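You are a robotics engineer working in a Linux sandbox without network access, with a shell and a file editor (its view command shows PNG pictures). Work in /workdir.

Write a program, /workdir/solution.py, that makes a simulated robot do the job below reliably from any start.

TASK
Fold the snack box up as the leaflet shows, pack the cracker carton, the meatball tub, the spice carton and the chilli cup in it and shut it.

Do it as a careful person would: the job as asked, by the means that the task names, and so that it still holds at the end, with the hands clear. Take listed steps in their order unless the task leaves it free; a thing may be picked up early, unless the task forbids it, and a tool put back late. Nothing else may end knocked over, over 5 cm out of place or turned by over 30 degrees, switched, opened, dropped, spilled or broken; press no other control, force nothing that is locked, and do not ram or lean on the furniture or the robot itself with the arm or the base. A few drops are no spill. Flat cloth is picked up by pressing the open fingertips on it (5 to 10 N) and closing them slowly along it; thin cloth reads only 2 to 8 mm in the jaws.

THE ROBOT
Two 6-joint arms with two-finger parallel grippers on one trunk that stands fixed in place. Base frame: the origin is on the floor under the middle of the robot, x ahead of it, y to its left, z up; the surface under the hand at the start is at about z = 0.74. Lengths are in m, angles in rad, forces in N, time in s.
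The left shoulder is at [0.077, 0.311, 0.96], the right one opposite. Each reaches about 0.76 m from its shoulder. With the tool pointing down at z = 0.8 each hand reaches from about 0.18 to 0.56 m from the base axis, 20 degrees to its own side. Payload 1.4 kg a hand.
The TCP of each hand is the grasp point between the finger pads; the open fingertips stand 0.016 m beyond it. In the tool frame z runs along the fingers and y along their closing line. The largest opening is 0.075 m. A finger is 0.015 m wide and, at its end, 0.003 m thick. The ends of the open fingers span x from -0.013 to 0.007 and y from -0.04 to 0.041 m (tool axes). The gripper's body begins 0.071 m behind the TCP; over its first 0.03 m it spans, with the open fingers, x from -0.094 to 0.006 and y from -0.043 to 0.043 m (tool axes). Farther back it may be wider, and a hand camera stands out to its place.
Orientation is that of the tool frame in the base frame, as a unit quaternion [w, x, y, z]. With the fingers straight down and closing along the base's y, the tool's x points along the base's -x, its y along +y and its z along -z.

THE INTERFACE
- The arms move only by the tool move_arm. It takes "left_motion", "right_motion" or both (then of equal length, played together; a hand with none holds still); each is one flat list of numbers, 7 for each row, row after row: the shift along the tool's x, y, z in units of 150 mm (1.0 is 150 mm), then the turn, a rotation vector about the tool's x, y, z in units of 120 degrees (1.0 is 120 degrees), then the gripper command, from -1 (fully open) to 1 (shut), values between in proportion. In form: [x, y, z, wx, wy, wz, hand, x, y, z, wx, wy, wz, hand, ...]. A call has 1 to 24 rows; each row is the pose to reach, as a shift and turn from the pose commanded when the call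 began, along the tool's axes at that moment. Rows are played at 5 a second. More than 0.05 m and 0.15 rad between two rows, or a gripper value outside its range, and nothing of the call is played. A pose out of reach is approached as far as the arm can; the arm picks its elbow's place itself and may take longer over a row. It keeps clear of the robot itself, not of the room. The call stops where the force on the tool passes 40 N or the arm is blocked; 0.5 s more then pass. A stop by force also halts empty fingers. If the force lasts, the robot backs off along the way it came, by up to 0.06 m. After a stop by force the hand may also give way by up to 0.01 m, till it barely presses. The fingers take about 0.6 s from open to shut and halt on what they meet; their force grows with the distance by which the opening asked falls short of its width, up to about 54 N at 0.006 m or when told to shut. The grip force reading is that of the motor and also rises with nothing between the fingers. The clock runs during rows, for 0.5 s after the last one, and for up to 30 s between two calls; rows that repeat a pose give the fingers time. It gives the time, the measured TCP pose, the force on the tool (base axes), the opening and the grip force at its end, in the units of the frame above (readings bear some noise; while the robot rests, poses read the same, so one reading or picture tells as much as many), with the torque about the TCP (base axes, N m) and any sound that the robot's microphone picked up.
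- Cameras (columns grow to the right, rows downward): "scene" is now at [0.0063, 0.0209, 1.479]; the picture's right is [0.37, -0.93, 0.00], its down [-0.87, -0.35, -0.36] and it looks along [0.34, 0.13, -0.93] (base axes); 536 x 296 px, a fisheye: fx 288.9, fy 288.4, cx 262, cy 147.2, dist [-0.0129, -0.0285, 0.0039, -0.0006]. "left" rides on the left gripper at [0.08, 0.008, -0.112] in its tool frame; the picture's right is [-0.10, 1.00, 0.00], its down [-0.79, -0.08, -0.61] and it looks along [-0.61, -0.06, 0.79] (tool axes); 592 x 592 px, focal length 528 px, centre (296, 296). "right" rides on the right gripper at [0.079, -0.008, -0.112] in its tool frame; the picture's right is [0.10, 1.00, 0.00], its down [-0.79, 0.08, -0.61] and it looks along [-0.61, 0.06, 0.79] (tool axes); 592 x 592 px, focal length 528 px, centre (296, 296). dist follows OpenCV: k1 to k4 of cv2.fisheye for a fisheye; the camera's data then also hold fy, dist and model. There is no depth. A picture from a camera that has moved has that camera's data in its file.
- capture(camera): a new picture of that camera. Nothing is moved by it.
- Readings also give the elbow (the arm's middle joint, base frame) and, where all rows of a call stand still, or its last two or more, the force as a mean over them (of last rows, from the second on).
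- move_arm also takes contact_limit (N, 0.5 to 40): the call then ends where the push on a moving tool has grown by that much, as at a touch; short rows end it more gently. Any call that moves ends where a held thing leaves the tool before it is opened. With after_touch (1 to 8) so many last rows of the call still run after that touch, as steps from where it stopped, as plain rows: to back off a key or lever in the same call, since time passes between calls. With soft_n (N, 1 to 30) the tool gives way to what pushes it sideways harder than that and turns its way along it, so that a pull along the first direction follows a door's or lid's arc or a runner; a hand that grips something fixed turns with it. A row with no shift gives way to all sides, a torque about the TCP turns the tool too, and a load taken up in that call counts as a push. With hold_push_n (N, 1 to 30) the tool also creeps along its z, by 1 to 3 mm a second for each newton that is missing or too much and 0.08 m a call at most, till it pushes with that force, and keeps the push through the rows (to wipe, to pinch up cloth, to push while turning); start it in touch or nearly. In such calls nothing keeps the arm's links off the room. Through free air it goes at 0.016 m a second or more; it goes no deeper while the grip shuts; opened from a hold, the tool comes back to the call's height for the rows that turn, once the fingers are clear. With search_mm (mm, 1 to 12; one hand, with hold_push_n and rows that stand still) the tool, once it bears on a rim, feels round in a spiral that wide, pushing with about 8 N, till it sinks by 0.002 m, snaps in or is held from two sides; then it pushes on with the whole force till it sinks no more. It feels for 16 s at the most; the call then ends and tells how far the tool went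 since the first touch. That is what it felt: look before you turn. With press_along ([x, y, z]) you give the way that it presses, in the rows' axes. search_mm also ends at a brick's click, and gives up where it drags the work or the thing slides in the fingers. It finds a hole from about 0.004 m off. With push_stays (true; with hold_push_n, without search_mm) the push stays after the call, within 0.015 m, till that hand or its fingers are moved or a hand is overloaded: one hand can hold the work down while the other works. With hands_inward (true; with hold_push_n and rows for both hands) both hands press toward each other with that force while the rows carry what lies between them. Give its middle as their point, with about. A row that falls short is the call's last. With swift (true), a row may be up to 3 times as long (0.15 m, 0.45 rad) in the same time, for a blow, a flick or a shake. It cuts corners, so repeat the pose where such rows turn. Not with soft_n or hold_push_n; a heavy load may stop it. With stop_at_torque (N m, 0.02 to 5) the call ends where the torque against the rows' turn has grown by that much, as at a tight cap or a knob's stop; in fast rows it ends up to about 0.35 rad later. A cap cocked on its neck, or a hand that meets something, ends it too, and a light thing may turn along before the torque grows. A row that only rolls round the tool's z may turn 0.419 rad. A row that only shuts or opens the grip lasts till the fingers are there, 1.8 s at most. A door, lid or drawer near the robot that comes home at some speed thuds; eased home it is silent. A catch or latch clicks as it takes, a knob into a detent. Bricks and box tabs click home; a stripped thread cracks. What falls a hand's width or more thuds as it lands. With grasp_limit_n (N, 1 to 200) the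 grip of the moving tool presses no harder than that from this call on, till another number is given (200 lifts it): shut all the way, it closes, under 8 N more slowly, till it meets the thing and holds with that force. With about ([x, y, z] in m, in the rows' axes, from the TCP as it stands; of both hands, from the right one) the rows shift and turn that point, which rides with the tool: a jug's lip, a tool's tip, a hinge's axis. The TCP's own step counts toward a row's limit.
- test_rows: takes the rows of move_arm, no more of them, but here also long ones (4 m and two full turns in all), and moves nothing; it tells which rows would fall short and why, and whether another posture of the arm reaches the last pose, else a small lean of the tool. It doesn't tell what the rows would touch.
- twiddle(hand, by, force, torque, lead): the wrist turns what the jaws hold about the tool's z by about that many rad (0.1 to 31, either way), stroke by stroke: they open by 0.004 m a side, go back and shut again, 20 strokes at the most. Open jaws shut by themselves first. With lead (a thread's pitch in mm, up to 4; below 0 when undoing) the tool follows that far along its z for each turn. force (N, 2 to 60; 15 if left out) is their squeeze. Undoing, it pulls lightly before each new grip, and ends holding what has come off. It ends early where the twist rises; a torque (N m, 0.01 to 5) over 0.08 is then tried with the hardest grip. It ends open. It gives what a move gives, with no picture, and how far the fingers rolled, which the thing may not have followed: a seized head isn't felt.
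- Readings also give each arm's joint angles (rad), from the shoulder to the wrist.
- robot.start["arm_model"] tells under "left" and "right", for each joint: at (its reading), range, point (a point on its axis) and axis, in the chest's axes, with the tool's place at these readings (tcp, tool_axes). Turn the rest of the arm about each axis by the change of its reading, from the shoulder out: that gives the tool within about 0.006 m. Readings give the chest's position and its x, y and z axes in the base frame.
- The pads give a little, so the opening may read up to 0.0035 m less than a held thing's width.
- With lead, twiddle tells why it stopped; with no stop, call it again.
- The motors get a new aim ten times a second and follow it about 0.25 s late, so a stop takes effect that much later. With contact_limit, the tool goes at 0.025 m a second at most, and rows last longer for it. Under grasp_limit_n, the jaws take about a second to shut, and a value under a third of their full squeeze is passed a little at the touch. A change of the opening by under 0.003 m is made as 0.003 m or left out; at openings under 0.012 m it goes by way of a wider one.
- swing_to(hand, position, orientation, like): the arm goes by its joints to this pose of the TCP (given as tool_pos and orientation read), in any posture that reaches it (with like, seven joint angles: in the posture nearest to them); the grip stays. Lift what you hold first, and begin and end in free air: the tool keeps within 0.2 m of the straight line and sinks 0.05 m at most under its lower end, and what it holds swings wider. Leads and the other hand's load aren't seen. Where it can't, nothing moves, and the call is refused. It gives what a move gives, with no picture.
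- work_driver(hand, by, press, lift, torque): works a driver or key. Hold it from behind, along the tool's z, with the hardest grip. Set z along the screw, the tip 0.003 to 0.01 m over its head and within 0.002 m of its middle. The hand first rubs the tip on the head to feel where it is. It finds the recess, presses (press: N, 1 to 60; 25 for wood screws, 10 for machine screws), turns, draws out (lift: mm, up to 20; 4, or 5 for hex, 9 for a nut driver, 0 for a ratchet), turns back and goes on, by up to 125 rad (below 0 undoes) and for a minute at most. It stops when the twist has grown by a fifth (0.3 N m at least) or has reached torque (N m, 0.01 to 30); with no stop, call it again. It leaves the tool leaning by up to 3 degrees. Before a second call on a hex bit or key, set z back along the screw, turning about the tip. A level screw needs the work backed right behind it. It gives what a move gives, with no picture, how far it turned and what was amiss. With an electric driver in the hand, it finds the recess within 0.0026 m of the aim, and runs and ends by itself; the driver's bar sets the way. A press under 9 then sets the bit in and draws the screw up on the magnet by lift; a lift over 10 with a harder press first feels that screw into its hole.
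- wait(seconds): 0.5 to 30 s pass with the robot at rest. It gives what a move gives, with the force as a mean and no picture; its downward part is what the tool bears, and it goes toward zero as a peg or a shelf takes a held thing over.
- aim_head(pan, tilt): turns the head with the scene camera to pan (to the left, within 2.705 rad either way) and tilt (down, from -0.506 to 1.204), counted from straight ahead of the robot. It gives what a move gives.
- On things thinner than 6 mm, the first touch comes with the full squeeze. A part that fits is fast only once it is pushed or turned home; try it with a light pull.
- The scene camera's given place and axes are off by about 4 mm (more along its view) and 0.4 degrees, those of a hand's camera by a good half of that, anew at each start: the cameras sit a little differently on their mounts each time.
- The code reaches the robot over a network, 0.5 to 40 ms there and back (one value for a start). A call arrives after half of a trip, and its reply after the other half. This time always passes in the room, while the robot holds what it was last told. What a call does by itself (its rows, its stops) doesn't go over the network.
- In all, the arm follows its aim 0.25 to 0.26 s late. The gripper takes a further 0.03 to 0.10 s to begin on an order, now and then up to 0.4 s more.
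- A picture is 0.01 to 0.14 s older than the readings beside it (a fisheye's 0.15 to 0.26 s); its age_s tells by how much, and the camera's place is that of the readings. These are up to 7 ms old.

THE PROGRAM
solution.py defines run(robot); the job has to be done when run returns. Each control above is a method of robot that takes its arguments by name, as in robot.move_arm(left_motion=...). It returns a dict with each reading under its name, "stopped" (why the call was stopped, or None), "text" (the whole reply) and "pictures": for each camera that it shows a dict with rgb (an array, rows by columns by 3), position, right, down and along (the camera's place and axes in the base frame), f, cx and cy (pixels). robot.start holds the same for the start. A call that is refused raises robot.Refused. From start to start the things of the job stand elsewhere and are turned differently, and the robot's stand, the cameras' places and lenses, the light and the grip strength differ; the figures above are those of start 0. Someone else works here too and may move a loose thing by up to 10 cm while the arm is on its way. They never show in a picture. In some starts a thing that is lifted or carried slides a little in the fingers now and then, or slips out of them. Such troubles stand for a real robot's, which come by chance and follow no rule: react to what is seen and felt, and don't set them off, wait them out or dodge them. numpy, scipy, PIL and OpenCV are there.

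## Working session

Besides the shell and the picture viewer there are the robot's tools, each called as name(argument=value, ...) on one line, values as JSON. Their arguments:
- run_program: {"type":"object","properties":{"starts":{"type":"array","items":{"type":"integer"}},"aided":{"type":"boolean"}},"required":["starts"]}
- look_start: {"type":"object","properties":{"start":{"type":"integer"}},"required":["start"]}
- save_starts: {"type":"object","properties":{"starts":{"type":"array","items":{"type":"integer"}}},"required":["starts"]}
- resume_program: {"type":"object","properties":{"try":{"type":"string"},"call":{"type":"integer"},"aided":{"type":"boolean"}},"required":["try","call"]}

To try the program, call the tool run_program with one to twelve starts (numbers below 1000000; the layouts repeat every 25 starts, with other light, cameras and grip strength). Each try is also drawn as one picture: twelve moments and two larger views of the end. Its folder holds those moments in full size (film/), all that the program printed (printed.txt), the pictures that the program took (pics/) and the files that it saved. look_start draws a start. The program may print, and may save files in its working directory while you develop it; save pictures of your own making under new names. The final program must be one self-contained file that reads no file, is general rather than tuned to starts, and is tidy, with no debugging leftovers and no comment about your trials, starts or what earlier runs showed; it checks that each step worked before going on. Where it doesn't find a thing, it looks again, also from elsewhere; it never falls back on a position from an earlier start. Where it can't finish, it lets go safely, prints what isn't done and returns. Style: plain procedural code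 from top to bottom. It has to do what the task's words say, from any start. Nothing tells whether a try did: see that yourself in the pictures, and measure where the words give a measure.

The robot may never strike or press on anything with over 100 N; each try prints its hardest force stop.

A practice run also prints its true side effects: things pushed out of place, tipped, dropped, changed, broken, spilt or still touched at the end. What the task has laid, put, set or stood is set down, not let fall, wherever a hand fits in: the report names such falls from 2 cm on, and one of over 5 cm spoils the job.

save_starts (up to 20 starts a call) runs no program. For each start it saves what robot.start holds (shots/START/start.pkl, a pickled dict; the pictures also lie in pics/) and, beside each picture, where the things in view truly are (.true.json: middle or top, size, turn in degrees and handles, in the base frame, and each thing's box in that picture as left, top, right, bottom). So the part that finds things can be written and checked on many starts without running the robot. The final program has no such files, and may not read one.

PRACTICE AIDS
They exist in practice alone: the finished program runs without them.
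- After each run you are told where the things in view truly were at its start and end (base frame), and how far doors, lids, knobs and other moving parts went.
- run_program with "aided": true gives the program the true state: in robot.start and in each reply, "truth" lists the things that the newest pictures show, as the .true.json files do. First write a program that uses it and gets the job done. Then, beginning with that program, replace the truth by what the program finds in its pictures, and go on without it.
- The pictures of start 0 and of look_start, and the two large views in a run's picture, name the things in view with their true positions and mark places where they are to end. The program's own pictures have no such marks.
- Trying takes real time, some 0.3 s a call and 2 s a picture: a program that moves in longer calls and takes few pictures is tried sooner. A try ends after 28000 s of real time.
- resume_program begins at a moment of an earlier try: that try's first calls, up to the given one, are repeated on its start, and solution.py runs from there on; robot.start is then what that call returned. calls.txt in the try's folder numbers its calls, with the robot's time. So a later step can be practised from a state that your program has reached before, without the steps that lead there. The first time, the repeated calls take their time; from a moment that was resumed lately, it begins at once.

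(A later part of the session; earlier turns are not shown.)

```bash
cd /workdir; cat src/a_arm.py
```

```text
"""Fold the snack box as its leaflet shows, pack the four goods in it and shut it.

Lengths are in mm, angles in degrees (joint angles in rad), forces in N.
The box frame has its origin under the middle of the box's base, y toward the front wall and z up.
"""
import cv2
import numpy as np
from scipy.spatial.transform import Rotation

HANDS = ("left", "right")
S = {}  # the robot, its last readings and all that has been measured so far

# ------------------------------------------------------------------ frames

X, Y, Z = np.eye(3)


def vec(*values):
    return np.array(values, float)


def unit(v):
    return v / np.maximum(np.linalg.norm(v, axis=-1, keepdims=True), 1e-9)


def spin(rotvec):
    return cv2.Rodrigues(np.array(rotvec, float))[0]


def unspin(matrix):
    return Rotation.from_matrix(matrix).as_rotvec()


def rot(axis, degrees):
    return spin(np.radians(degrees) * np.asarray(axis, float))


def heading(degrees):
    return vec(np.cos(np.radians(degrees)), np.sin(np.radians(degrees)), 0)


def bearing(v):
    return np.degrees(np.arctan2(v[1], v[0]))


def wrap(degrees, period=360):
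    return (degrees + period / 2) % period - period / 2


# ------------------------------------------------------------------ arm model

SIDE = {"left": 1, "right": -1}
JOINT_LOW = vec(-2.583, -1.535, 0.035, -1.535, 0.035, -2.059)
JOINT_HIGH = vec(3.019, 2.059, 3.054, 1.535, 3.106, 2.059)
JOINT_POINTS = vec([60, 0, -40.9], [80, 0, 0], [80, 0, 264], [325, 0, 324], [399, 0, 324], [434.4, 0, 324])
LINK_MASS = vec(0, 1.47, 0.98, 0.47, 0.40, 0.6)
LINK_MIDDLE = vec([60, 0, 0], [80, 0, 130], [200, 0, 320], [380, 0, 375], [400, 0, 324], [480, 0, 315])
STIFFNESS = vec(80, 80, 80, 10, 10, 10)  # N m per rad
USUAL_LAG = np.radians([0.2, 0.65, 0.45, 0.45, 0.45, 0.4])  # by which friction holds a joint back
MOST_SHIFT, MOST_TURN = 108, 0.35  # with its command farther off than this, the arm counts as blocked
DOWN = np.diag([-1.0, 1, -1])
FINGER_END = 16  # beyond the TCP
OPEN = 75


def shoulder(hand):
    return vec(60, 300 * SIDE[hand], 960)


def links(hand, q):
    """Joint points, joint axes, link frames, TCP and tool axes at these joint angles."""
    s = SIDE[hand]
    turn, shift = np.eye(3), vec(0, 300 * s, 960)
    points, axes, frames = [], [], []
    for point, axis, angle in zip(JOINT_POINTS, (-s * Z, Y, Y, Y, s * Z, -s * X), q - vec(0, 0, 1, 0, 1, 0) * np.pi / 2):
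        points.append(turn @ point + shift)
        axes.append(turn @ axis)
        turn = turn @ spin(axis * angle)
        shift = points[-1] - turn @ point
        frames.append((turn, shift))
    return np.array(points), np.array(axes), frames, turn @ vec(565.4, 0, 280) + shift, turn @ rot(Y, 90)


def joints_at(hand, tcp, axes):
    """Joint angles for a tool pose; the elbow comes out straight where the pose is too far away."""
    s = SIDE[hand]
    wrist = tcp - axes @ vec(44, 0, 166.4) - shoulder(hand)
    yaw = np.arctan2(wrist[1], wrist[0])
    local = spin(-yaw * Z) @ axes
    sway = np.arcsin(np.clip(local[1, 2], -1, 1))
    pitch = (np.arctan2(-local[2, 2], local[0, 2]) + np.pi / 2) % (2 * np.pi) - np.pi / 2
    out, up = np.hypot(*wrist[:2]) - 20 - 74 * np.cos(pitch), wrist[2] + 74 * np.sin(pitch)
    far, upper, fore = np.hypot(out, up), 264, np.hypot(245, 60)
    elbow = np.pi - np.arccos(np.clip((upper**2 + fore**2 - far**2) / (2 * upper * fore), -1, 1)) + np.arctan2(60, 245)
    lift = np.arctan2(out, up) - np.arccos(np.clip((upper**2 + far**2 - fore**2) / (2 * upper * far), -1, 1))
    rest = (spin(pitch * Y) @ spin(sway * Z)).T @ local
    roll = np.arctan2(rest[2, 1], rest[1, 1])
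    return vec(-s * yaw, lift, elbow, pitch - lift - elbow + np.pi / 2, np.pi / 2 + s * sway, -s * roll)


def weight_torques(hand, q):
    points, axes, frames, _, _ = links(hand, q)
    middles = np.array([turn @ middle + shift for (turn, shift), middle in zip(frames, LINK_MIDDLE)])
    return vec(*[axes[j] @ np.cross(LINK_MASS[j:] @ (middles[j:] - points[j]), -0.00981 * Z) for j in range(6)])


def true_pose(hand, q, errors=None):
    """Where the tool truly is. errors: joint offsets, joint flex, the base's shift and turn."""
    e = S["errors"][hand] if errors is None else errors
    tcp, axes = links(hand, q + e[0:6] + e[6:12] * weight_torques(hand, q))[3:]
    tilt = spin(e[15:18])
    return shoulder(hand) + tilt @ (tcp - shoulder(hand)) + e[12:15], tilt @ axes


def true_joints(hand, tcp, axes):
    """The joint readings at which the tool truly has this pose."""
    e = S["errors"][hand]
    back = spin(-e[15:18])
    q = joints_at(hand, shoulder(hand) + back @ (tcp - e[12:15] - shoulder(hand)), back @ axes) - e[0:6]
    return q - e[6:12] * weight_torques(hand, q)


# ------------------------------------------------------------------ moving
#
# An aim tells where a fingertip is to be: the middle between the fingertips (finger 0), or the
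# inner edge of the one on the tool's +y or -y side (finger 1 or -1), and with what force it pushes.
# The jaws are told to shut by squeeze beyond the width that they are expected to have.


def aim(tip, axes, width=0, finger=0, force=(0, 0, 0), squeeze=0):
    return {"tip": vec(*tip), "axes": axes, "width": width, "finger": finger, "force": vec(*force), "squeeze": squeeze}


def tip_offset(width, finger):
    return vec(0, finger * width / 2, FINGER_END)


def tcp_of(goal):
    return goal["tip"] - goal["axes"] @ tip_offset(goal["width"], goal["finger"])


def joints_for(hand, goal):
    return true_joints(hand, tcp_of(goal), goal["axes"])


def spare(hand, goal):
    """How far (rad) the arm stays from its limits at this aim."""
    q = joints_for(hand, goal)
    return min((q - JOINT_LOW).min(), (JOINT_HIGH - q).min(), (q[2] - 0.4) / 2)


def read_pose(hand):
    w, *xyz = S["reply"][hand + "_orientation"]
    return 1000 * vec(*S["reply"][hand + "_tool_pos"]), Rotation.from_quat([*xyz, w]).as_matrix()


def read_joints(hand):
    return joints_at(hand, *read_pose(hand))


def read_width(hand):
    return 1000 * S["reply"][hand + "_gripper_width"]


def read_tip(hand, finger=0):
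    tcp, axes = true_pose(hand, read_joints(hand))
    return tcp + axes @ tip_offset(read_width(hand), finger)


def leverage(hand, q, width, finger):
    """Joint torques per newton at the fingertip."""
    points, axes, _, tcp, tool = links(hand, q)
    return np.cross(axes, tcp + tool @ tip_offset(width, finger) - points) / 1000


def read_push(hand, finger=0):
    """The force that the fingertip exerts, from how far the soft joints trail their command."""
    q, trust = read_joints(hand), vec(1, 0.7, 1, 8, 8, 8)
    torques = STIFFNESS * (joints_at(hand, *S["sent"][hand]) - S["sense"][hand] * S["lag"][hand] - q)
    return np.linalg.lstsq(leverage(hand, q, read_width(hand), finger) * trust[:, None], torques * trust, rcond=None)[0]


def call(name, **arguments):
    reply = getattr(S["robot"], name)(**arguments)
    if "left_tool_pos" in reply:
        S["reply"] = reply
    return reply


def adopt(hand, width):
    """Take the pose at which the arm stands as its command."""
    S["sent"][hand], S["sense"][hand] = read_pose(hand), np.zeros(6)
    tcp, axes = true_pose(hand, read_joints(hand))
    S["aim"][hand] = aim(tcp + FINGER_END * axes[:, 2], axes, width)


def steps(start, goals, step, turn):
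    """The aims from start through the goals, at most step and turn apart."""
    way = []
    for goal in goals:
        first = tcp_of(start) + start["axes"] @ tip_offset(start["width"], goal["finger"])
        about = unspin(start["axes"].T @ goal["axes"])
        far = max(np.linalg.norm(goal["tip"] - first), np.linalg.norm(tcp_of(goal) - tcp_of(start)))
        pushed = np.linalg.norm(goal["force"] - start["force"])
        count = int(np.ceil(max(far / step, np.degrees(np.linalg.norm(about)) / turn, pushed / 5, 0.01) - 1e-3))
        for t in np.arange(1, count + 1) / count:
            way.append(aim(first + t * (goal["tip"] - first), start["axes"] @ spin(t * about),
                           start["width"] + t * (goal["width"] - start["width"]), goal["finger"],
                           start["force"] + t * (goal["force"] - start["force"]), goal["squeeze"]))
        start = goal
    return way


def commands(hand, way):
    """Tool poses to command along the way, led on by what friction and the wanted force take from the joints."""
    poses, before = [], read_joints(hand)
    for goal in way:
        q = joints_for(hand, goal)
        S["sense"][hand] = np.clip(S["sense"][hand] + (q - before) / vec(1, 1, 1, 2, 2, 2) / 0.0006, -1, 1)
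        load = leverage(hand, q, goal["width"], goal["finger"]) @ goal["force"] / STIFFNESS
        tcp, axes = links(hand, q + load)[3:]
        first, frame = links(hand, q)[3:]
        load /= max(1, np.linalg.norm(tcp - first) / MOST_SHIFT, np.linalg.norm(unspin(frame.T @ axes)) / MOST_TURN)
        poses.append(links(hand, q + S["sense"][hand] * S["lag"][hand] + load)[3:])
        before = q
    return poses


def play(ways, **options):
    """Take one or both hands along ways of equal length. Returns why they were stopped, or None."""
    poses = {hand: [S["sent"][hand]] + commands(hand, way) for hand, way in ways.items()}
    rows = []
    for i in range(len(next(iter(ways.values())))):
        legs = {hand: (p[i + 1][0] - p[i][0], unspin(p[i][1].T @ p[i + 1][1])) for hand, p in poses.items()}
        count = 1 + int(max(max(np.linalg.norm(shift) / 48, np.linalg.norm(about) / 0.145) for shift, about in legs.values()))
        for t in np.arange(1, count + 1) / count:
            rows.append({hand: (poses[hand][i][0] + t * shift, poses[hand][i][1] @ spin(t * about), ways[hand][i])
                         for hand, (shift, about) in legs.items()})
    for first in range(0, len(rows), 24):
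        motions = {hand + "_motion": [] for hand in ways}
        for row in rows[first:first + 24]:
            for hand, (tcp, axes, goal) in row.items():
                origin, frame = S["sent"][hand]
                grip = np.clip(1 - 2 * (goal["width"] - goal["squeeze"]) / OPEN, -1, 1)
                motions[hand + "_motion"] += vec(*((tcp - origin) @ frame / 150), *np.degrees(unspin(frame.T @ axes)) / 120, grip).tolist()
        stopped = call("move_arm", **motions, **options)["stopped"]
        for hand, (tcp, axes, goal) in row.items():
            S["sent"][hand], S["aim"][hand] = (tcp, axes), goal
            if stopped:
                adopt(hand, goal["width"] - goal["squeeze"])
        if stopped:
            return stopped
    return None


def move(hand, goals, step=25, turn=5.5, rest=0, **options):
    way = steps(S["aim"][hand], goals, step, turn)
    return play({hand: way + way[-1:] * rest}, **options)


def across(v, goal):
    """What is left of v beside the direction in which the aim pushes."""
    return v - unit(goal["force"]) * (v @ unit(goal["force"]))


def work(ways, firm=6, close=2):
    """Take the soft arms along their ways against what they meet, step by step.

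    Each hand pushes as its aim says and, across that, with up to firm more to keep to its way.
    Returns how far the hands stay from the last aims.
    """
    for left in range(len(next(iter(ways.values()))), 0, -1):
        goals = {hand: way[-left] for hand, way in ways.items()}
        for _ in range(4):
            extra = {hand: across(read_push(hand, goal["finger"]), goal) for hand, goal in goals.items()}
            play({hand: [dict(goal, force=goal["force"] + unit(extra[hand]) * min(firm, np.linalg.norm(extra[hand])))]
                  for hand, goal in goals.items()})
            miss = max(np.linalg.norm(across(read_tip(hand, goal["finger"]) - goal["tip"], goal)) for hand, goal in goals.items())
            if miss < (close if left == 1 else 6):
                break
        S["aim"].update(goals)
    return miss


def swing(hand, goal):
    """Go to the aim by the joints, through free air; the grip stays."""
    tcp, axes = links(hand, joints_for(hand, goal))[3:]
    x, y, z, w = Rotation.from_matrix(axes).as_quat()
    call("swing_to", hand=hand, position=(tcp / 1000).tolist(), orientation=[float(w), float(x), float(y), float(z)])
    S["sent"][hand], S["sense"][hand] = (tcp, axes), np.zeros(6)
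    S["aim"][hand] = aim(tcp_of(goal) + FINGER_END * goal["axes"][:, 2], goal["axes"], S["aim"][hand]["width"])


def lean(toward, by, roll=0):
    """Tool axes with the gripper's body leant toward a bearing; at roll 0 the +y finger is on that side."""
    return rot(Z, toward) @ rot(Y, by) @ rot(Z, roll - 90) @ DOWN


def begin(robot):
    S.update(robot=robot, reply=robot.start, sent={}, aim={})
    S["errors"] = {hand: np.zeros(24) for hand in HANDS}
    S["lag"] = {hand: USUAL_LAG.copy() for hand in HANDS}
    S["sense"] = {hand: np.zeros(6) for hand in HANDS}
    for hand in HANDS:
        adopt(hand, OPEN)
```

```bash
cd /workdir; cat src/b_box.py src/d_fold.py exp/dev.py exp/ops.py exp/h1.py; cat go.sh tools/lg.sh
```

```text
# ------------------------------------------------------------------ the box

BASE_X, BASE_Y = 91.5, 81.5
EAR_Y, WALL_Y, TOP_Y = 78.2, 130.6, 137.5
WING_X, FLAP_Y = 87.0, 284.0
TABLE = 740


def mirrored(half):
    return half + [(-x, y) for x, y in half[::-1]]


def panel_table():
    """name: parent, a point of its crease, the way it extends when flat, its outline in the flat blank."""
    table = {
        "base": (None, (0, 0), (0, 1), mirrored([(BASE_X, BASE_Y), (BASE_X, -BASE_Y)])),
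        "front wall": ("base", (0, BASE_Y), (0, 1), mirrored([(92.9, WALL_Y), (92.9, BASE_Y)])),
        "wall top": ("front wall", (0, WALL_Y), (0, 1), mirrored([(88.5, TOP_Y), (88.9, WALL_Y)])),
        "inner wall": ("wall top", (0, TOP_Y), (0, 1), mirrored(
            [(34, 183.5), (35, 186.5), (67.5, 186.5), (68.5, 183.5), (85.7, 183.5), (88.5, TOP_Y)])),
        "back wall": ("base", (0, -BASE_Y), (0, -1), mirrored([(BASE_X, -BASE_Y), (BASE_X, -WALL_Y)])),
        "lid": ("back wall", (0, -WALL_Y), (0, -1), mirrored([(WING_X, -WALL_Y), (WING_X, -FLAP_Y)])),
        "flap": ("lid", (0, -FLAP_Y), (0, -1), mirrored([(82.1, -FLAP_Y), (70.4, -324.7)])),
    }
    for end, s in ENDS.items():
        for name, parent, crease, out, outline in (
                (" side", "base", (BASE_X, 0), (1, 0),
                 [(BASE_X, EAR_Y), (140.4, EAR_Y), (140.4, -EAR_Y), (BASE_X, -EAR_Y)]),
                (" front ear", end + " side", (0, EAR_Y), (0, 1),
                 [(94.7, EAR_Y), (94.7, 137.3), (128.4, 137.3), (138.5, 117.1), (138.4, EAR_Y)]),
                (" back ear", end + " side", (0, -EAR_Y), (0, -1),
                 [(138.4, -EAR_Y), (138.5, -115), (128.4, -135.1), (94.6, -135.1), (94.6, -EAR_Y)]),
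                (" wing", "lid", (WING_X, 0), (1, 0),
                 [(WING_X, -137.1), (99.3, -141), (110.3, -152), (119.3, -165.6), (127.8, -182.5), (127.8, -261.5),
                  (WING_X, -277.5)])):
            table[end + name] = (parent, (s * crease[0], crease[1]), (s * out[0], out[1]),
                                 [(s * x, y) for x, y in outline[::s]])
    return table


ENDS = {"far": 1, "near": -1}
PANELS = panel_table()
CREASES = list(PANELS)[1:]


def panel_frames(angles):
    """For each panel, the turn and shift that take the flat blank's points to their place in the box frame."""
    frames = {"base": (np.eye(3), np.zeros(3))}
    for name in CREASES:
        parent, crease, out, _ = PANELS[name]
        turn, shift = frames[parent]
        fold, pivot = rot(np.cross([*out, 0], Z), angles[name]), vec(*crease, 1)
        frames[name] = turn @ fold, shift + turn @ (pivot - fold @ pivot)
    return frames


def on_panel(name, point, changes=None):
    """Box-frame place of a point of the flat blank, as the box stands or with some angles changed."""
    turn, shift = panel_frames({**S["angles"], **(changes or {})})[name]
    return turn @ np.array(point, float) + shift


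def from_box(point):
    origin, yaw = S["box"]
    return origin + rot(Z, yaw) @ np.array(point, float)


def to_box(point):
    origin, yaw = S["box"]
    return (point - origin) @ rot(Z, yaw)


def at(tip, axes, width=0, finger=0, force=(0, 0, 0), squeeze=0):
    """An aim given in the box frame."""
    turn = rot(Z, S["box"][1])
    return aim(from_box(tip), turn @ axes, width, finger, turn @ vec(*force), squeeze)


def tilted(x, y, closing):
    """Tool axes leant toward +x and +y by these angles, the +y finger lying toward the bearing closing."""
    z = -unit(vec(np.tan(np.radians(x)), np.tan(np.radians(y)), 1))
    across = unit(np.cross(heading(closing), z))
    return np.c_[across, np.cross(z, across), z]


# ------------------------------------------------------------------ pressing and sliding


def press(hand, spot, axes, force, width=0, height=2):
    """From above the spot (box frame), come down on it lightly and then bear on it."""
    move(hand, [at([*spot, height + 15], axes, width)])
    move(hand, [at([*spot, height - 1], axes, width), at([*spot, height], axes, width, 0, (0, 0, -force))], step=6)


def lift_off(hand, by=30):
    """Take the load off where the fingertips stand, then raise them."""
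    goal = S["aim"][hand]
    tip = read_tip(hand, goal["finger"])
    move(hand, [aim(tip + up * Z, goal["axes"], goal["width"], goal["finger"]) for up in (0, 4, by)], step=15)


def slide(hands, origin, yaw):
    """Slide the box to a new place under the hands that bear on it."""
    first, first_yaw = S["box"]
    held = {hand: (to_box(read_tip(hand)) * [1, 1, 0] + [0, 0, 2], S["aim"][hand]) for hand in hands}
    count = 2 + int(max(np.linalg.norm(origin - first), 4 * abs(yaw - first_yaw)) / 10)
    ways = {hand: [] for hand in hands}
    for t in np.arange(1, count + 1) / count:
        S["box"] = first + t * (origin - first), first_yaw + t * (yaw - first_yaw)
        for hand, (spot, goal) in held.items():
            ways[hand].append(dict(goal, tip=from_box(spot)))
    work(ways)
"""dev harness: loads src/*.py into one namespace, logs calls, saves state after every call so a run can be resumed"""
import sys,glob,pickle,copy,traceback,time,os
for _f in sorted(glob.glob('/workdir/src/*.py')): exec(compile(open(_f).read(),_f,'exec'),globals())
np.set_printoptions(precision=1,suppress=True,linewidth=200)
D={'n':0,'log':[],'truth':{},'marks':{}}
SH={'right side':'Sn','left side':'Sf','right front ear':'Efn','left front ear':'Eff','right back ear':'Ebn','left back ear':'Ebf','front wall':'FW','wall top':'WT','inner wall':'IW','back wall':'BW','lid':'L','lid flap':'LF','right lid wing':'Wn','left lid wing':'Wf'}
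_call=call
def call(name,**a):
    r=_call(name,**a)
    if name!='test_rows': D['n']+=1
    for t in r.get('truth',[]): D['truth'][t['name']]=dict(t,n=D['n'])
    e={k:v for k,v in r.items() if k not in('pictures','arm_model','truth','text')}; e.update(n=D['n'],name=name,truth=dict(D['truth']),args=a,sent0=dict(S['sent']))
    D['log'].append(e)
    if name in('move_arm','swing_to','wait'):
        for l in r['text'].split('\n'):
            if l and not l.startswith(('left_','right_','chest','head','time_s','left joints','right joints','truth','stops so far')): print('  >>',D['n'],l[:160])
    return r
def mark(tag=''):
    """a resumable moment"""
    D['marks'][D['n']]=copy.deepcopy(({k:v for k,v in S.items() if k not in('robot','reply')},{k:v for k,v in S['reply'].items() if k not in('pictures','text','truth')},D['truth'])); print('MARK',D['n'],tag,'t=%.0f'%S['reply']['time_s'])
def start(robot,at=None):
    sys.stdout=open('log.txt','w',buffering=1); D.update(n=0,log=[],truth={},marks={})
    if at is None: begin(robot)
    else:
        D['marks']={k:v for k,v in pickle.load(open(glob.glob(f'/workdir/runs/{at[0]}*')[0]+'/marks.pkl','rb')).items() if k<=at[1]}
        s,r,t=copy.deepcopy(D['marks'][at[1]]); S.update(s); S.update(robot=robot,reply=robot.start if 'left_tool_pos' in robot.start else r); D.update(n=at[1],truth=t)
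    for t in robot.start.get('truth',[]): D['truth'][t['name']]=dict(t,n=D['n'])
def finish():
    if sys.exc_info()[0]: print(traceback.format_exc()[-900:])
    mark('end'); pickle.dump(D['marks'],open('marks.pkl','wb')); pickle.dump(D['log'],open('log.pkl','wb'))
def true_angles(): return {v:D['truth']['snack box '+k]['now'] for k,v in SH.items() if 'snack box '+k in D['truth']}
def true_box():
    b=D['truth']['snack box']; return vec(b['centre'][0]*1000,b['centre'][1]*1000,740),wrap(b['yaw']-180)
def angles():
    b=D['truth'].get('snack box'); T=D['truth']
    return ' '.join(f"{v}={T['snack box '+k]['now']:.0f}{'' if T['snack box '+k]['n']==D['n'] else '?'}" for k,v in SH.items() if 'snack box '+k in T and abs(T['snack box '+k]['now'])>0.5)+(f" box {b['centre'][0]*1000:.0f} {b['centre'][1]*1000:.0f} {b['centre'][2]*1000-741:.0f} y{wrap(b['yaw']-180):.0f} t{b['tilt']}" if b else '')
def rep(h,tag='',finger=0):
    o,y=S.get('box',(vec(0,0,740),0)); B=rot(Z,y)
    print(D['n'],tag,h[0],'tip',(read_tip(h,finger)-o)@B,'F',read_push(h,finger)@B,'w %.1f'%read_width(h),S['reply'][h+'_grasp_force'],'|',angles())
def cap(c): return call('capture',camera=c)
NM={'Sn':'near side','Sf':'far side','Efn':'near front ear','Eff':'far front ear','Ebn':'near back ear','Ebf':'far back ear','FW':'front wall','WT':'wall top','IW':'inner wall','BW':'back wall','L':'lid','LF':'flap','Wn':'near wing','Wf':'far wing'}
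def truth(pic=None):
    "take box pose and angles from the newest truth"
    if pic: cap(pic)
    S['box']=true_box(); S.setdefault('angles',{n:0 for n in CREASES}); S['angles'].update({NM[k]:v for k,v in true_angles().items()})
PARK={'left':aim([250,500,980],lean(225,15,-90),75),'right':aim([200,-600,980],lean(115,15,-90),75)}
from dev import *
def edge_frame(name,along):
    "points by their distance outward from the crease and their height; the bearing outward; the panel's length and slope"
    _,crease,out,outline=PANELS[name]; out=vec(*out,0); hinge=vec(*crease,0)@out; L=(np.array(outline)@out[:2]).max(); th=S['angles'][name]
    if name=='inner wall': L=183.5; hinge=WALL_Y; th+=S['angles']['wall top']
    return (lambda u,z:out*(hinge+u)+np.cross(Z,out)*along+z*Z),out,hinge,L-hinge,th
def reach(h,g,up=50):
    swing(h,dict(g,tip=g['tip']+up*Z))
def stroke(h,name,along,roll,N=200,Fd=21,amax=28,turn=5,a0=-3):
    pt,out,hinge,L,th=edge_frame(name,along); az=bearing(out); f=-1 if roll==0 else 1
    R=lambda a:lean(az,-a,roll); e=L*np.cos(np.radians(th)); w=min(74,e+28); s=w-e-5; F=-Fd*Z-out; a=a0
    g=at(pt(-s,25),R(a),w,f); swing(h,dict(g,tip=g['tip']+50*Z))
    move(h,[g],rest=2,grasp_limit_n=N)
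    move(h,[at(pt(-s,4),R(a),w,f),at(pt(-s,2),R(a),w,f,F/5),at(pt(-s,2),R(a),w,f,F)],step=7); rep(h,'in',f)
    place=lambda:to_box(read_tip(h,f))@out-hinge
    while S['reply'][h+'_grasp_force']<7 and w>e+6:
        u=place(); w-=3.2
        move(h,[at(pt(u,2),R(a),w,f,F)],rest=1); print('  a %.1f in %.1f out %.1f grip %.1f'%(a,place(),place()+read_width(h)-e,S['reply'][h+'_grasp_force']))
        if place()-u>1.5: a+=0.7
    u=place(); w=read_width(h)
    play({h:[at(pt(u+2.5*k,2),R(a+(amax-a)*k/4),w-1-3.2*k,f,F) for k in(1,2,3,4)]}); rep(h,'up',f)
    t=to_box(read_tip(h,f))*[1,1,0]; w=read_width(h); a=amax
    move(h,[at(t+2*Z,R(a),w+3,f,(0,0,-6)),at(t+2*Z,R(a),w+8,f),at(t+25*Z,R(a),w+8,f),at(t+60*Z,R(0),w+8,f)],step=15); print('rest',angles()); truth()
OTHER={'left':'right','right':'left'}
def both(h,way,**k):
    m=work({h:way,OTHER[h]:[S['aim'][OTHER[h]]]*len(way)},**k); rep(h,'miss %.1f'%m,way[-1]['finger']); return m
def sweep(h,name,along,roll,N=5,w=60):
    pt,out,hinge,L,th=edge_frame(name,along); az=bearing(out); f=1 if roll==0 else -1
    c=lambda a:np.cos(np.radians(a)); s=lambda a:np.sin(np.radians(a))
    R=lean(az,5,roll); z0=max(1.5,L*s(th)-12)
    move(h,[at(pt(L*c(th)+10,50),R,w,f),at(pt(L*c(th)+10,z0+8),R,w,f)]); move(h,[at(pt(L*c(th)+10,z0),R,w,f)],step=4)
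    move(h,[at(pt(L*c(th),z0),R,w,f,-N*out)],step=4); rep(h,'edge',f)
    both(h,[at(pt(L*c(a),z0+L*(s(a)-s(th))),R,w,f,-N*c(a)*(c(a)*out+s(a)*Z)) for a in np.linspace(th,65,7)[1:]],close=6)
    both(h,[at(pt(38*c(a)+s(a),1+38*s(a)-c(a)),lean(az,0,roll),w,f) for a in(75,90,105,120,132,142)])
    move(h,[at(pt(38*c(a)+s(a),1+38*s(a)-c(a)),lean(az,0,roll),w,f) for a in(130,110,90,70)],step=5)
    move(h,[at(pt(16,65),lean(az,0,roll),w,f)]); print('rest',angles()); truth()
def hold(h,spot,axes,F=12,w=0):
    swing(h,at([*spot,70],axes,w)); press(h,spot,axes,F,w)
def park(h):
    lift_off(h,70); swing(h,PARK[h])
def ratchet(h,name,along,roll,N=6,Fd=16,amax=45):
    pt,out,hinge,L,th=edge_frame(name,along); az=bearing(out); f=-1 if roll==0 else 1
    R=lambda a:lean(az,-a,roll); reach_=L*np.cos(np.radians(th)); s=min(20,66-reach_); w=min(74,s+reach_+8)
    swing(h,at(pt(-s,70),R(0),w,f)); move(h,[at(pt(-s,60),R(0),w,f)],rest=2,grasp_limit_n=N)
    move(h,[at(pt(-s,12),R(0),w,f)]); move(h,[at(pt(-s,2),R(0),w,f,(0,0,-4)),at(pt(-s,2),R(-2),w,f,(0,0,-Fd))],step=5); rep(h,'in',f)
    move(h,[at(pt(-s,2),R(-2),s+reach_,f,(0,0,-Fd),8)],rest=3); rep(h,'shut',f)
    for a in list(np.linspace(0,amax,4)[1:])+[amax]*4:
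        w=read_width(h); u=to_box(read_tip(h,f))@out-hinge
        move(h,[at(pt(u,2),R(a),max(w-5,2),f,(0,0,-Fd),10)],rest=1); rep(h,a,f)
        if a==amax and read_width(h)>w-2: break
    t=to_box(read_tip(h,f))*[1,1,0]; w=read_width(h)
    move(h,[at(t+2*Z,R(a),w+3,f,(0,0,-6)),at(t+2*Z,R(a/2),min(w+20,74),f,(0,0,-4)),at(t+2*Z,R(0),min(w+40,74),f),at(t+60*Z,R(0),min(w+40,74),f)],step=15); print('rest',angles()); truth()
CAM={'left':(vec(80,8,-112),unit(vec(-0.61,-0.06,0.79)),unit(vec(-0.10,1,0))),'right':(vec(79,-8,-112),unit(vec(-0.61,0.06,0.79)),unit(vec(0.10,1,0)))}
def view(h,target,toward,elev,dist,flip=False):
    "aim that has the camera look at the target (box frame) from a bearing and elevation"
    d=-(heading(toward)*np.cos(np.radians(elev))+Z*np.sin(np.radians(elev))); r=unit(np.cross(d,Z))*(-1 if flip else 1)
    p,a,rt=CAM[h]; rt=unit(rt-a*(rt@a)); R=np.c_[r,np.cross(d,r),d]@np.c_[rt,np.cross(a,rt),a].T
    return at(vec(*target)-d*dist-R@p+R[:,2]*16,R,75)
def raise_edge(h,name,along,roll,N=7,w=62,tilt=6,top=40):
    pt,out,hinge,L,th=edge_frame(name,along); az=bearing(out); f=1 if roll==0 else -1
    c=lambda a:np.cos(np.radians(a)); s=lambda a:np.sin(np.radians(a)); o=OTHER[h]
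    R=lean(az,tilt,roll); e=L*c(th)
    move(h,[at(pt(e+8,50),R,w,f),at(pt(e+8,10),R,w,f)])
    move(h,[at(pt(e+8,-1),R,w,f),at(pt(e+8,0),R,w,f,(0,0,-1.5)),at(pt(e,0),R,w,f,-1.5*Z-3*out),at(pt(e,0),R,w,f,-1*Z-N*out)],step=5); rep(h,'edge',f)
    for a in np.linspace(th,top,6)[1:]:
        both(h,[at(pt(L*c(a),L*(s(a)-s(th))),R,w,f,-N*(c(a)*out+s(a)*Z))],close=6,firm=5)
    both(h,[at(pt(L*c(a),L*(s(a)-s(th))-3),R,w,f,-n*(c(a)*out+s(a)*Z)) for a,n in ((50,5),(60,3),(68,1))],close=6)
    both(h,[at(pt(38*c(a)+s(a),1+38*s(a)-c(a)),lean(az,0,roll),w,f) for a in(80,95,110,122,132,142)])
    move(h,[at(pt(38*c(a)+s(a),1+38*s(a)-c(a)),lean(az,0,roll),w,f) for a in(130,110,90,70)],step=5)
    move(h,[at(pt(16,65),lean(az,0,roll),w,f)]); print('rest',angles()); truth()

def carry(h,s,origin,yaw,roll,y=0):
    "move the box by a side wall"
    R=lean(0,0,roll); p=on_panel('far side' if s>0 else 'near side',[s*118,y,1]); p[2]=22
    swing(h,at(p+60*Z,R,40)); move(h,[at(p+55*Z,R,40)],rest=1); move(h,[at(p,R,40)])
    p[0]=s*91.5
    move(h,[at(p,R,2,0,squeeze=4)],rest=3,grasp_limit_n=15); rep(h,'held')
    S['box']=(origin,yaw); move(h,[at(p,R,2,0,squeeze=4)],step=15); work({h:[at(p,R,2,0,squeeze=4)]}); rep(h,'moved')
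    move(h,[at(p,R,15),at(p,R,30),at(p+60*Z,R,30)]); truth('scene'); print(angles())

def tip_up(h,inner,outer,out,roll,grip,Fd,tilts,first=-3.5,w=74,slack=4):
    "inner finger on the card, outer one beyond the edge; shut and tip the hand over the inner fingertip"
    az=bearing(out); f=-1 if roll==0 else 1; R=lambda a:lean(az,-a,roll)
    w=min(74,(outer-inner)@out+slack); g=at(inner+23*Z,R(first),w,f)
    if np.linalg.norm(g['tip']-S['aim'][h]['tip'])>90: swing(h,dict(g,tip=g['tip']+40*Z))
    move(h,[g],rest=2,grasp_limit_n=grip)
    move(h,[at(inner+3*Z,R(first),w,f),at(inner,R(first),w,f,(0,0,-min(6,Fd)))],step=7); rep(h,'down',f)
    mid=to_box(read_tip(h)); mid[2]=inner[2]; w=(outer-inner)@out
    move(h,[at(mid,R(first),w,0,(0,0,-min(6,Fd)),w)],rest=5); rep(h,'shut',f)
    for a in tilts:
        p=to_box(read_tip(h,f)); p[2]=inner[2]; w=read_width(h)
        move(h,[at(p,R(a),w,f,(0,0,-Fd),w+5)],turn=4); rep(h,a,f)
        if S['reply'][h+'_grasp_force']<2.5 or read_width(h)<w-12: break
    t=to_box(read_tip(h,f)); t[2]=2; w=read_width(h)
    move(h,[at(t,R(a),w+3,f,(0,0,-min(6,Fd))),at(t,R(a),min(74,w+8),f),at(t+30*Z,R(a),min(74,w+8),f),at(t+50*Z,R(0),min(74,w+8),f)],step=15); print('rest',angles()); truth()
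import sys; sys.path.insert(0,'/workdir/exp')
from ops import *
def tool(s,a): return lean(90-90*s,-a,90-90*s)
def hook(h,s,y=-104,top=50):
    o=s; i=-s; w=66
    g=at([s*145,y,22],tool(s,-4),w,o); swing(h,dict(g,tip=g['tip']+40*Z))
    move(h,[g],rest=2,grasp_limit_n=7.5)
    move(h,[at([s*145,y,1],tool(s,-4),w,o),at([s*145,y,0],tool(s,-4),w,o,(0,0,-3))],step=7); rep(h,'down',o)
    z=to_box(read_tip(h,o))[2]
    work({h:[at([s*135,y,z],tool(s,-4),w,o,(0,0,-2))]},firm=4); rep(h,'in',o)
    p=to_box(read_tip(h,o)); p[2]=z
    way=[at(p,tool(s,-4),w,o,(0,0,-3),w)]+[at(p+[-s*(w-2.5*k),0,2],tool(s,a),w-2.5*k,i,(0,0,-F),w) for k,(a,F) in enumerate(((-3.5,2),(-2.7,5),(-1.9,9),(-1,12),(0,12),(1,12),(1,12),(1,12),(1,12),(1,12)))]
    play({h:way+way[-1:]*3}); rep(h,'shut',i)
    if read_width(h)<41: raise Exception('missed')
    p=to_box(read_tip(h,o)); p[2]=z+2
    move(h,[at(p-[s*43,0,2],tool(s,1),43,i,(0,0,-9),43)],step=4,rest=2,grasp_limit_n=22); rep(h,'hook',i)
    for k in range(3):
        if read_width(h)>43.5: move(h,[S['aim'][h]],rest=2); rep(h,'hook',i)
    if not 41<read_width(h)<44: raise Exception('no hook')
    p=to_box(read_tip(h,i)); p[2]=z+1
    move(h,[at(p,tool(s,6),43,i,(0,0,-12),43)],turn=3); rep(h,6,i)
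    for a in(12,25,40,top):
        move(h,[at(p+Z*a/12,tool(s,a),43,i,(0,0,-8 if a<20 else -2),43)],turn=4); rep(h,a,i)
    p=to_box(read_tip(h,i))
    move(h,[at(p+Z,tool(s,top),43,i,0*Z,43)],rest=1); rep(h,'light',i)
    move(h,[at(p+2*Z,tool(s,top),48,i),at(p+[-s*3,0,6],tool(s,top),50,i),at(p+[-s*12,0,25],tool(s,top),50,i),at(p+[-s*12,0,55],tool(s,10),50,i)],step=10); print('rest',angles()); truth()
    return True
def squeeze(h,s,y=0,Fd=16,top=46):
    i=-s; name='far side' if s>0 else 'near side'; th=np.radians(S['angles'][name]); L=49; e=L*np.cos(th); u=min(25,70-e); x=91.5-u
    move(h,[at([s*x,y,60],tool(s,0),75,i)],rest=1,grasp_limit_n=30)
    move(h,[at([s*x,y,5],tool(s,0),75,i),at([s*x,y,2],tool(s,0),75,i,(0,0,-Fd))],step=10); rep(h,'in',i)
    p=to_box(read_tip(h,i)); p[2]=2; w=75
    while S['reply'][h+'_grasp_force']<3 and w>60:
        w-=3.1; move(h,[at(p,tool(s,0),w,i,(0,0,-Fd))],rest=1); rep(h,'touch',i)
    u=read_width(h)-e+0.5
    def width(a):
        a=np.radians(a); return u*np.cos(a)+L*np.sqrt(1-min(1,np.sin(th)+u/L*np.sin(a))**2)-1.5
    for a in(14,24,32,39,top):
        move(h,[at(p,tool(s,a),width(a),i,(0,0,-Fd))],turn=4); rep(h,a,i)
    p=to_box(read_tip(h,i)); p[2]=3
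    for w in(35,20,2):
        move(h,[at(p,tool(s,top),w,i,(0,0,-7),4)],step=5,rest=1); rep(h,'shut',i); p=to_box(read_tip(h,i)); p[2]=3
    move(h,[at(p,tool(s,-8),2,i,(0,0,-1),10)]); rep(h,'back',i)
    move(h,[at(p,tool(s,-8),20,0)],rest=1); move(h,[at(p+[s*10,0,65],tool(s,-5),30,0)]); print('rest',angles()); truth()
def run(robot):
    start(robot,('053',47)); h='right'
    try:
        squeeze(h,1); mark('up')
        if S['angles']['far side']>60: carry(h,1,vec(420,-235,740),0,0)
        if hook(h,-1): mark('hooked'); squeeze(h,-1); mark('up')
    except Exception as e: print('FAIL',e)
    finally: finish()
#!/bin/bash
cd /workdir; cp exp/$1.py solution.py; python3 tools/dry.py 2>&1 | tail -${2:-15} | cut -c1-200
#!/bin/bash
cat $(/workdir/tools/last.sh)/log.txt | sed 's/[A-Za-z]*=-\?[0-9]*? //g; s/ t0//; s/ r tip//; s/  */ /g' | cut -c1-${1:-220}
```

View /workdir/start0/pics/000_scene.png

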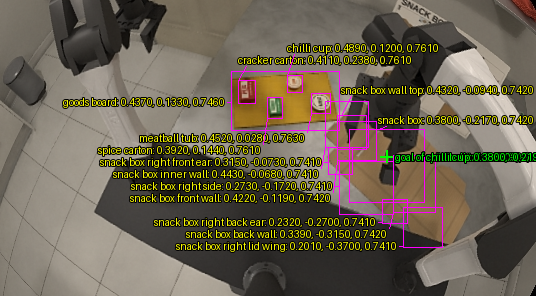

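```bash
cd /workdir; ls tmp tools runs/054_start4 runs/053_start4/pics | head -120; cat runs/054_start4/log.txt | cut -c1-200; cat tools/pl.py
```

```text
runs/053_start4/pics:
040_scene.json
040_scene.png
041_scene.json
041_scene.png

runs/054_start4:
calls.txt
film
film.png
log.pkl
log.txt
marks.pkl
printed.txt
solution.py

tmp:
a.png
blk.py
cal.pkl
cal4.pkl
dry
err4.pkl
guard.pkl
lay0.png
lay1.png
p1.py
p2.py
views.pkl
views2.pkl

tools:
__pycache__
ba.py
bodyfit.py
cal1.py
cal2.py
cal3.py
cal5.py
cal6.py
cal7.py
crop.py
dry.py
dv.py
edgefit.py
fixv.py
flatfit.py
geom.py
guard.py
guardfit.py
kin.py
kin0.py
last.sh
lay2.py
layouts.py
lg.sh
mkcal.py
ov.py
pics.py
pl.py
stiff.py
t.py
tips.py
49 in r tip [64.7 -0.6 -0.9] F [ -0.1  -0.2 -14.4] w 74.5 0.0 | Sf=22 Ebf=1 Wf=1 box 366 -235 0 y0 t0
50 touch r tip [65.  -1.5 -0.2] F [ -0.4  -0.2 -14.5] w 74.4 0.0 | Sf=22 Ebf=1 Wf=1 box 366 -235 0 y0 t0
51 touch r tip [65.8 -0.1  0.2] F [ -0.4  -0.3 -14.3] w 69.9 7.5 | Sf=22 Ebf=1 Wf=1 box 365 -235 0 y0 t0
52 14 r tip [64.3 -1.2  0.3] F [ -0.3  -0.2 -15.4] w 66.8 0.1 | Sf=40 Ebf=1 Wf=1 box 365 -235 0 y0 t0
53 24 r tip [64.6 -1.5  0.3] F [ -1.   -0.2 -14. ] w 60.7 0.4 | Sf=41 Ebf=1 Wf=1 box 360 -236 0 y0 t0
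54 32 r tip [61.1 -1.8 -1. ] F [ -0.9   0.  -14.4] w 55.9 0.0 | Sf=22 Ebf=1 Wf=1 box 354 -237 0 y0 t0
55 39 r tip [61.1 -1.5 -1.4] F [ -0.6  -0.1 -13.8] w 51.9 0.0 | Sf=22 Ebf=1 Wf=1 box 354 -237 0 y0 t0
56 46 r tip [61.8 -1.5 -1.1] F [ -0.8  -0.3 -11.8] w 48.0 0.0 | Sf=22 Ebf=1 Wf=1 box 354 -237 0 y0 t0
57 shut r tip [62.9 -2.8  3.3] F [ 0.7  0.5 -8.3] w 30.4 0.1 | Sf=22 Ebf=1 Wf=1 box 351 -237 0 y0 t0
58 shut r tip [63.3 -4.1  3.3] F [ 0.6  0.3 -7.7] w 15.9 0.1 | Sf=22 Ebf=1 Wf=1 box 351 -237 0 y0 t0
59 shut r tip [62.5 -4.6  2.3] F [ 0.3 -0.2 -7. ] w 0.0 22.8 | Sf=22 Efn=1 Ebf=1 Wf=1? box 350 -238 0 y0 t0
60 back r tip [61.8 -4.1  2.7] F [-0.  -0.4 -0.4] w 0.0 22.6 | Sf=22 Efn=1? Ebf=1 Wf=1 box 350 -238 0 y0 t0
rest Sf=22 Efn=1? Ebf=1 Wf=1 box 353 -237 1 y0 t0
MARK 62 up t=86
65 down r tip [-147.6 -103.7    0.1] F [ 0.2  0.1 -3.1] w 66.5 0.1 | Sf=22? Efn=1 Ebf=1 Wf=1 box 353 -237 1 y0 t0
69 in r tip [-140.2 -101.3    0.3] F [ 2.5 -0.6 -2.1] w 66.8 0.9 | Sf=22? Efn=1 Ebf=1 Wf=1 box 357 -236 1 y0 t0
  >> 70 right hand out of reach, approached as far as the arm can: row 4 (row 4: the arm would meet the robot's body; short by 0.006 m and 0.035 rad)
70 shut r tip [ -82.3 -102.9    2.5] F [-2.8 -1.4 -5.8] w 52.9 11.1 | Sf=22? Efn=1 Ebn=1 Ebf=1 Wf=1 box 356 -236 1 y0 t0
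71 hook r tip [ -89.  -101.5   -0.4] F [-0.8 -0.7 -7.2] w 43.0 14.1 | Sf=22? Efn=1 Ebf=1 Wf=1 box 359 -237 1 y0 t0
72 6 r tip [ -88.9 -101.3   -0.4] F [ -0.4  -0.4 -10. ] w 42.4 20.1 | Sn=5 Sf=22? Efn=1 Ebf=1 Wf=1 box 360 -237 0 y0 t0
73 12 r tip [ -88.4 -100.6    0.3] F [-0.6 -1.  -4.1] w 42.4 18.8 | Sn=11 Sf=22? Efn=1 Ebf=1 Wf=1 box 360 -237 1 y-1 t0
74 25 r tip [ -70.8 -100.     3. ] F [-2.2 -1.1 -2.4] w 42.4 19.2 | Sn=19 Sf=22? Efn=1 Ebn=-1 Ebf=1 Wf=1 box 380 -236 2 y-1 t1
75 40 r tip [-67.1 -99.8   2.7] F [-3.4 -1.  -4. ] w 42.4 19.3 | Sn=34 Sf=22? Efn=1 Ebn=-2 Ebf=1 BW=-1 L=1 Wf=1 box 382 -235 1 y0 t0
76 50 r tip [-67.  -99.4   3.1] F [-4.4 -0.8 -4.6] w 42.4 19.4 | Sn=43 Sf=22? Efn=1 Ebn=-2 Ebf=1 BW=-2 L=2 Wf=1 box 382 -235 1 y0 t0
77 light r tip [-51.9 -96.6   8.1] F [-4.3 -0.1 -4.3] w 42.4 19.7 | Sn=44 Sf=22? Efn=1 Ebn=-3 Ebf=1 BW=-2 L=2 Wf=1 box 395 -230 4 y1 t1
rest Sn=19 Sf=22? Efn=1 Ebn=-3 Ebf=1 FW=1 BW=-2 Wf=1 box 400 -233 31 y0 t16
MARK 78 hooked t=106
80 in r tip [-71.9  -2.2  -0.7] F [ -1.2  -0.8 -11.8] w 75.0 0.1 | Sn=17 Sf=22? Efn=1 Ebn=2 Ebf=1 FW=1 BW=3 Wf=1 box 427 -134 5 y-1 t3
81 touch r tip [-72.5  -3.6   0.4] F [ -0.7  -0.4 -13.7] w 72.1 1.2 | Sn=16 Sf=22? Efn=1 Ebn=2 Ebf=1 FW=1 BW=3 Wf=1 box 425 -134 5 y-1 t3
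82 touch r tip [-73.7  -3.3   0.2] F [ -0.8  -0.6 -13.2] w 69.3 0.5 | Sn=16 Sf=22? Efn=1 Ebn=2 Ebf=1 FW=1 BW=3 Wf=1 box 424 -135 5 y-1 t3
83 touch r tip [-75.5  -3.4  -0.3] F [ -0.8  -0.6 -13. ] w 65.4 0.4 | Sn=16 Sf=22? Efn=1 Ebn=2 Ebf=1 FW=2 BW=3 Wf=1 box 423 -135 5 y-1 t3
84 touch r tip [-76.5  -3.7  -0.5] F [ -0.6  -0.5 -13.2] w 62.4 0.4 | Sn=16 Sf=22? Efn=1 Ebn=2 Ebf=1 FW=2 BW=3 Wf=1 box 422 -135 5 y-1 t3
85 touch r tip [-76.9  -4.2  -0.6] F [ -0.4  -0.3 -14.1] w 59.4 0.2 | Sn=16 Sf=22? Efn=1 Ebn=2 Ebf=1 FW=2 BW=3 Wf=1 box 421 -135 5 y-1 t3
86 14 r tip [-76.3  -4.7   0.3] F [ -0.1  -0.4 -14. ] w 56.1 0.0 | Sn=16 Sf=22? Efn=1 Ebn=2 Ebf=1 FW=2 BW=3 Wf=1 box 420 -135 4 y-1 t3
87 24 r tip [-74.9  -4.8   0. ] F [  0.3  -0.4 -13. ] w 55.8 0.0 | Sn=18 Sf=22? Efn=1 Ebn=3 Ebf=1 FW=3 BW=2 Wf=1 box 420 -135 4 y-1 t2
88 32 r tip [-74.   -4.6   0.5] F [  0.4  -0.3 -13.8] w 52.0 0.0 | Sn=22 Sf=22? Efn=1 Ebn=2 Ebf=1 FW=6 BW=1 L=1 Wf=1 box 420 -135 3 y-1 t1
89 39 r tip [-63.8  -4.4   0.6] F [ -0.4   0.3 -15.5] w 51.9 0.0 | Sn=24 Sf=22? Efn=1 Ebn=1 Ebf=1 FW=8 BW=-1 L=1 Wf=1 box 430 -134 3 y0 t1
90 46 r tip [-63.3  -4.    1. ] F [ -0.7   0.4 -15.6] w 47.9 0.1 | Sn=25 Sf=22? Efn=1 Ebn=2 Ebf=1 FW=8 BW=-2 L=2 Wf=1 box 430 -134 3 y-1 t1
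91 shut r tip [-49.   -4.2   4. ] F [-2.5  0.6 -8.4] w 30.9 0.1 | Sn=20 Sf=22? Efn=1 Ebn=2 Ebf=1 FW=5 BW=-2 L=3 Wf=1 box 447 -135 5 y-1 t1
92 shut r tip [-37.1  -4.4   4. ] F [-2.4  0.6 -8.5] w 15.8 0.1 | Sn=18 Sf=22? Efn=1 Ebn=3 Ebf=1 FW=4 BW=-2 L=3 Wf=1 box 460 -137 5 y-2 t1
93 shut r tip [-20.5  -4.5   2.7] F [-3.4  1.  -9.5] w 0.0 1.6 | Sn=14 Sf=22 Efn=1 Ebn=2 Ebf=1 FW=4? BW=3 Wf=1 box 475 -138 4 y-3 t3
94 back r tip [-11.2  -3.8  11.2] F [ 0.4  0.6 -5.7] w 0.0 1.5 | Sn=14 Sf=22 Efn=1 Ebn=2 Ebf=1 FW=4? BW=3 Wf=1 box 476 -138 4 y-3 t3
rest Sn=14 Sf=22 Efn=1 Ebn=2 Ebf=1 FW=2 BW=3 Wf=1? box 476 -138 4 y-3 t3
MARK 96 up t=130
MARK 96 end t=130
"""planning helpers"""
import sys; sys.path[:0]=['/workdir/exp','/workdir/tools']
from dev import *
import guard as G
S.update(errors={h:np.zeros(24) for h in HANDS},box=(vec(390,-240,740),0),angles={n:0 for n in CREASES})
def gp(g): return tcp_of(g)/1000,g['axes'],g['width']/1000
def gap(l,r):
    try: return G.armgap(gp(l),gp(r))
    except TypeError: return -99
def body(h,g):
    try: return G.bodygap(h,*gp(g))
    except TypeError: return -99
def low(h,g):
    "lowest point of the hand's capsules other than fingers, above table"
    E=G.caps(h,*gp(g)); return (E[4:,:,2].min(1)-G.X[4:,6]).min()-740
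def info(h,g): return '%5.2f b%3.0f z%3.0f'%(spare(h,g),body(h,g),low(h,g) if body(h,g)>-99 else -99)
import itertools
def cmd(h,g):
    "aim displaced as commanded with its force"
    q=joints_for(h,g); q=q+leverage(h,q,g['width'],g['finger'])@g['force']/STIFFNESS
    t,a=links(h,q)[3:]; return aim(t+a[:,2]*16,a,g['width'])
def holders(h,path,spots,towards,bys,rolls,width=0,F=12,top=5):
    out=[]
    for s,t,b,r in itertools.product(spots,towards,bys,rolls):
        g=at([*s,2],lean(t,b,r),width,0,(0,0,-F)); sp=spare(h,g)
        if sp<0.08: continue
        c=cmd(h,g)
        gp_=min(min(gap(x,p) if h=='left' else gap(p,x) for x in(g,c)) for p in path)
        out.append((round(min(gp_,body(h,c),low(h,g)+10,200*sp)),s,t,b,r,round(gp_),round(sp,2),round(low(h,g))))
    out.sort(key=lambda o:-o[0])
    for o in out[:top]: print(o)
```

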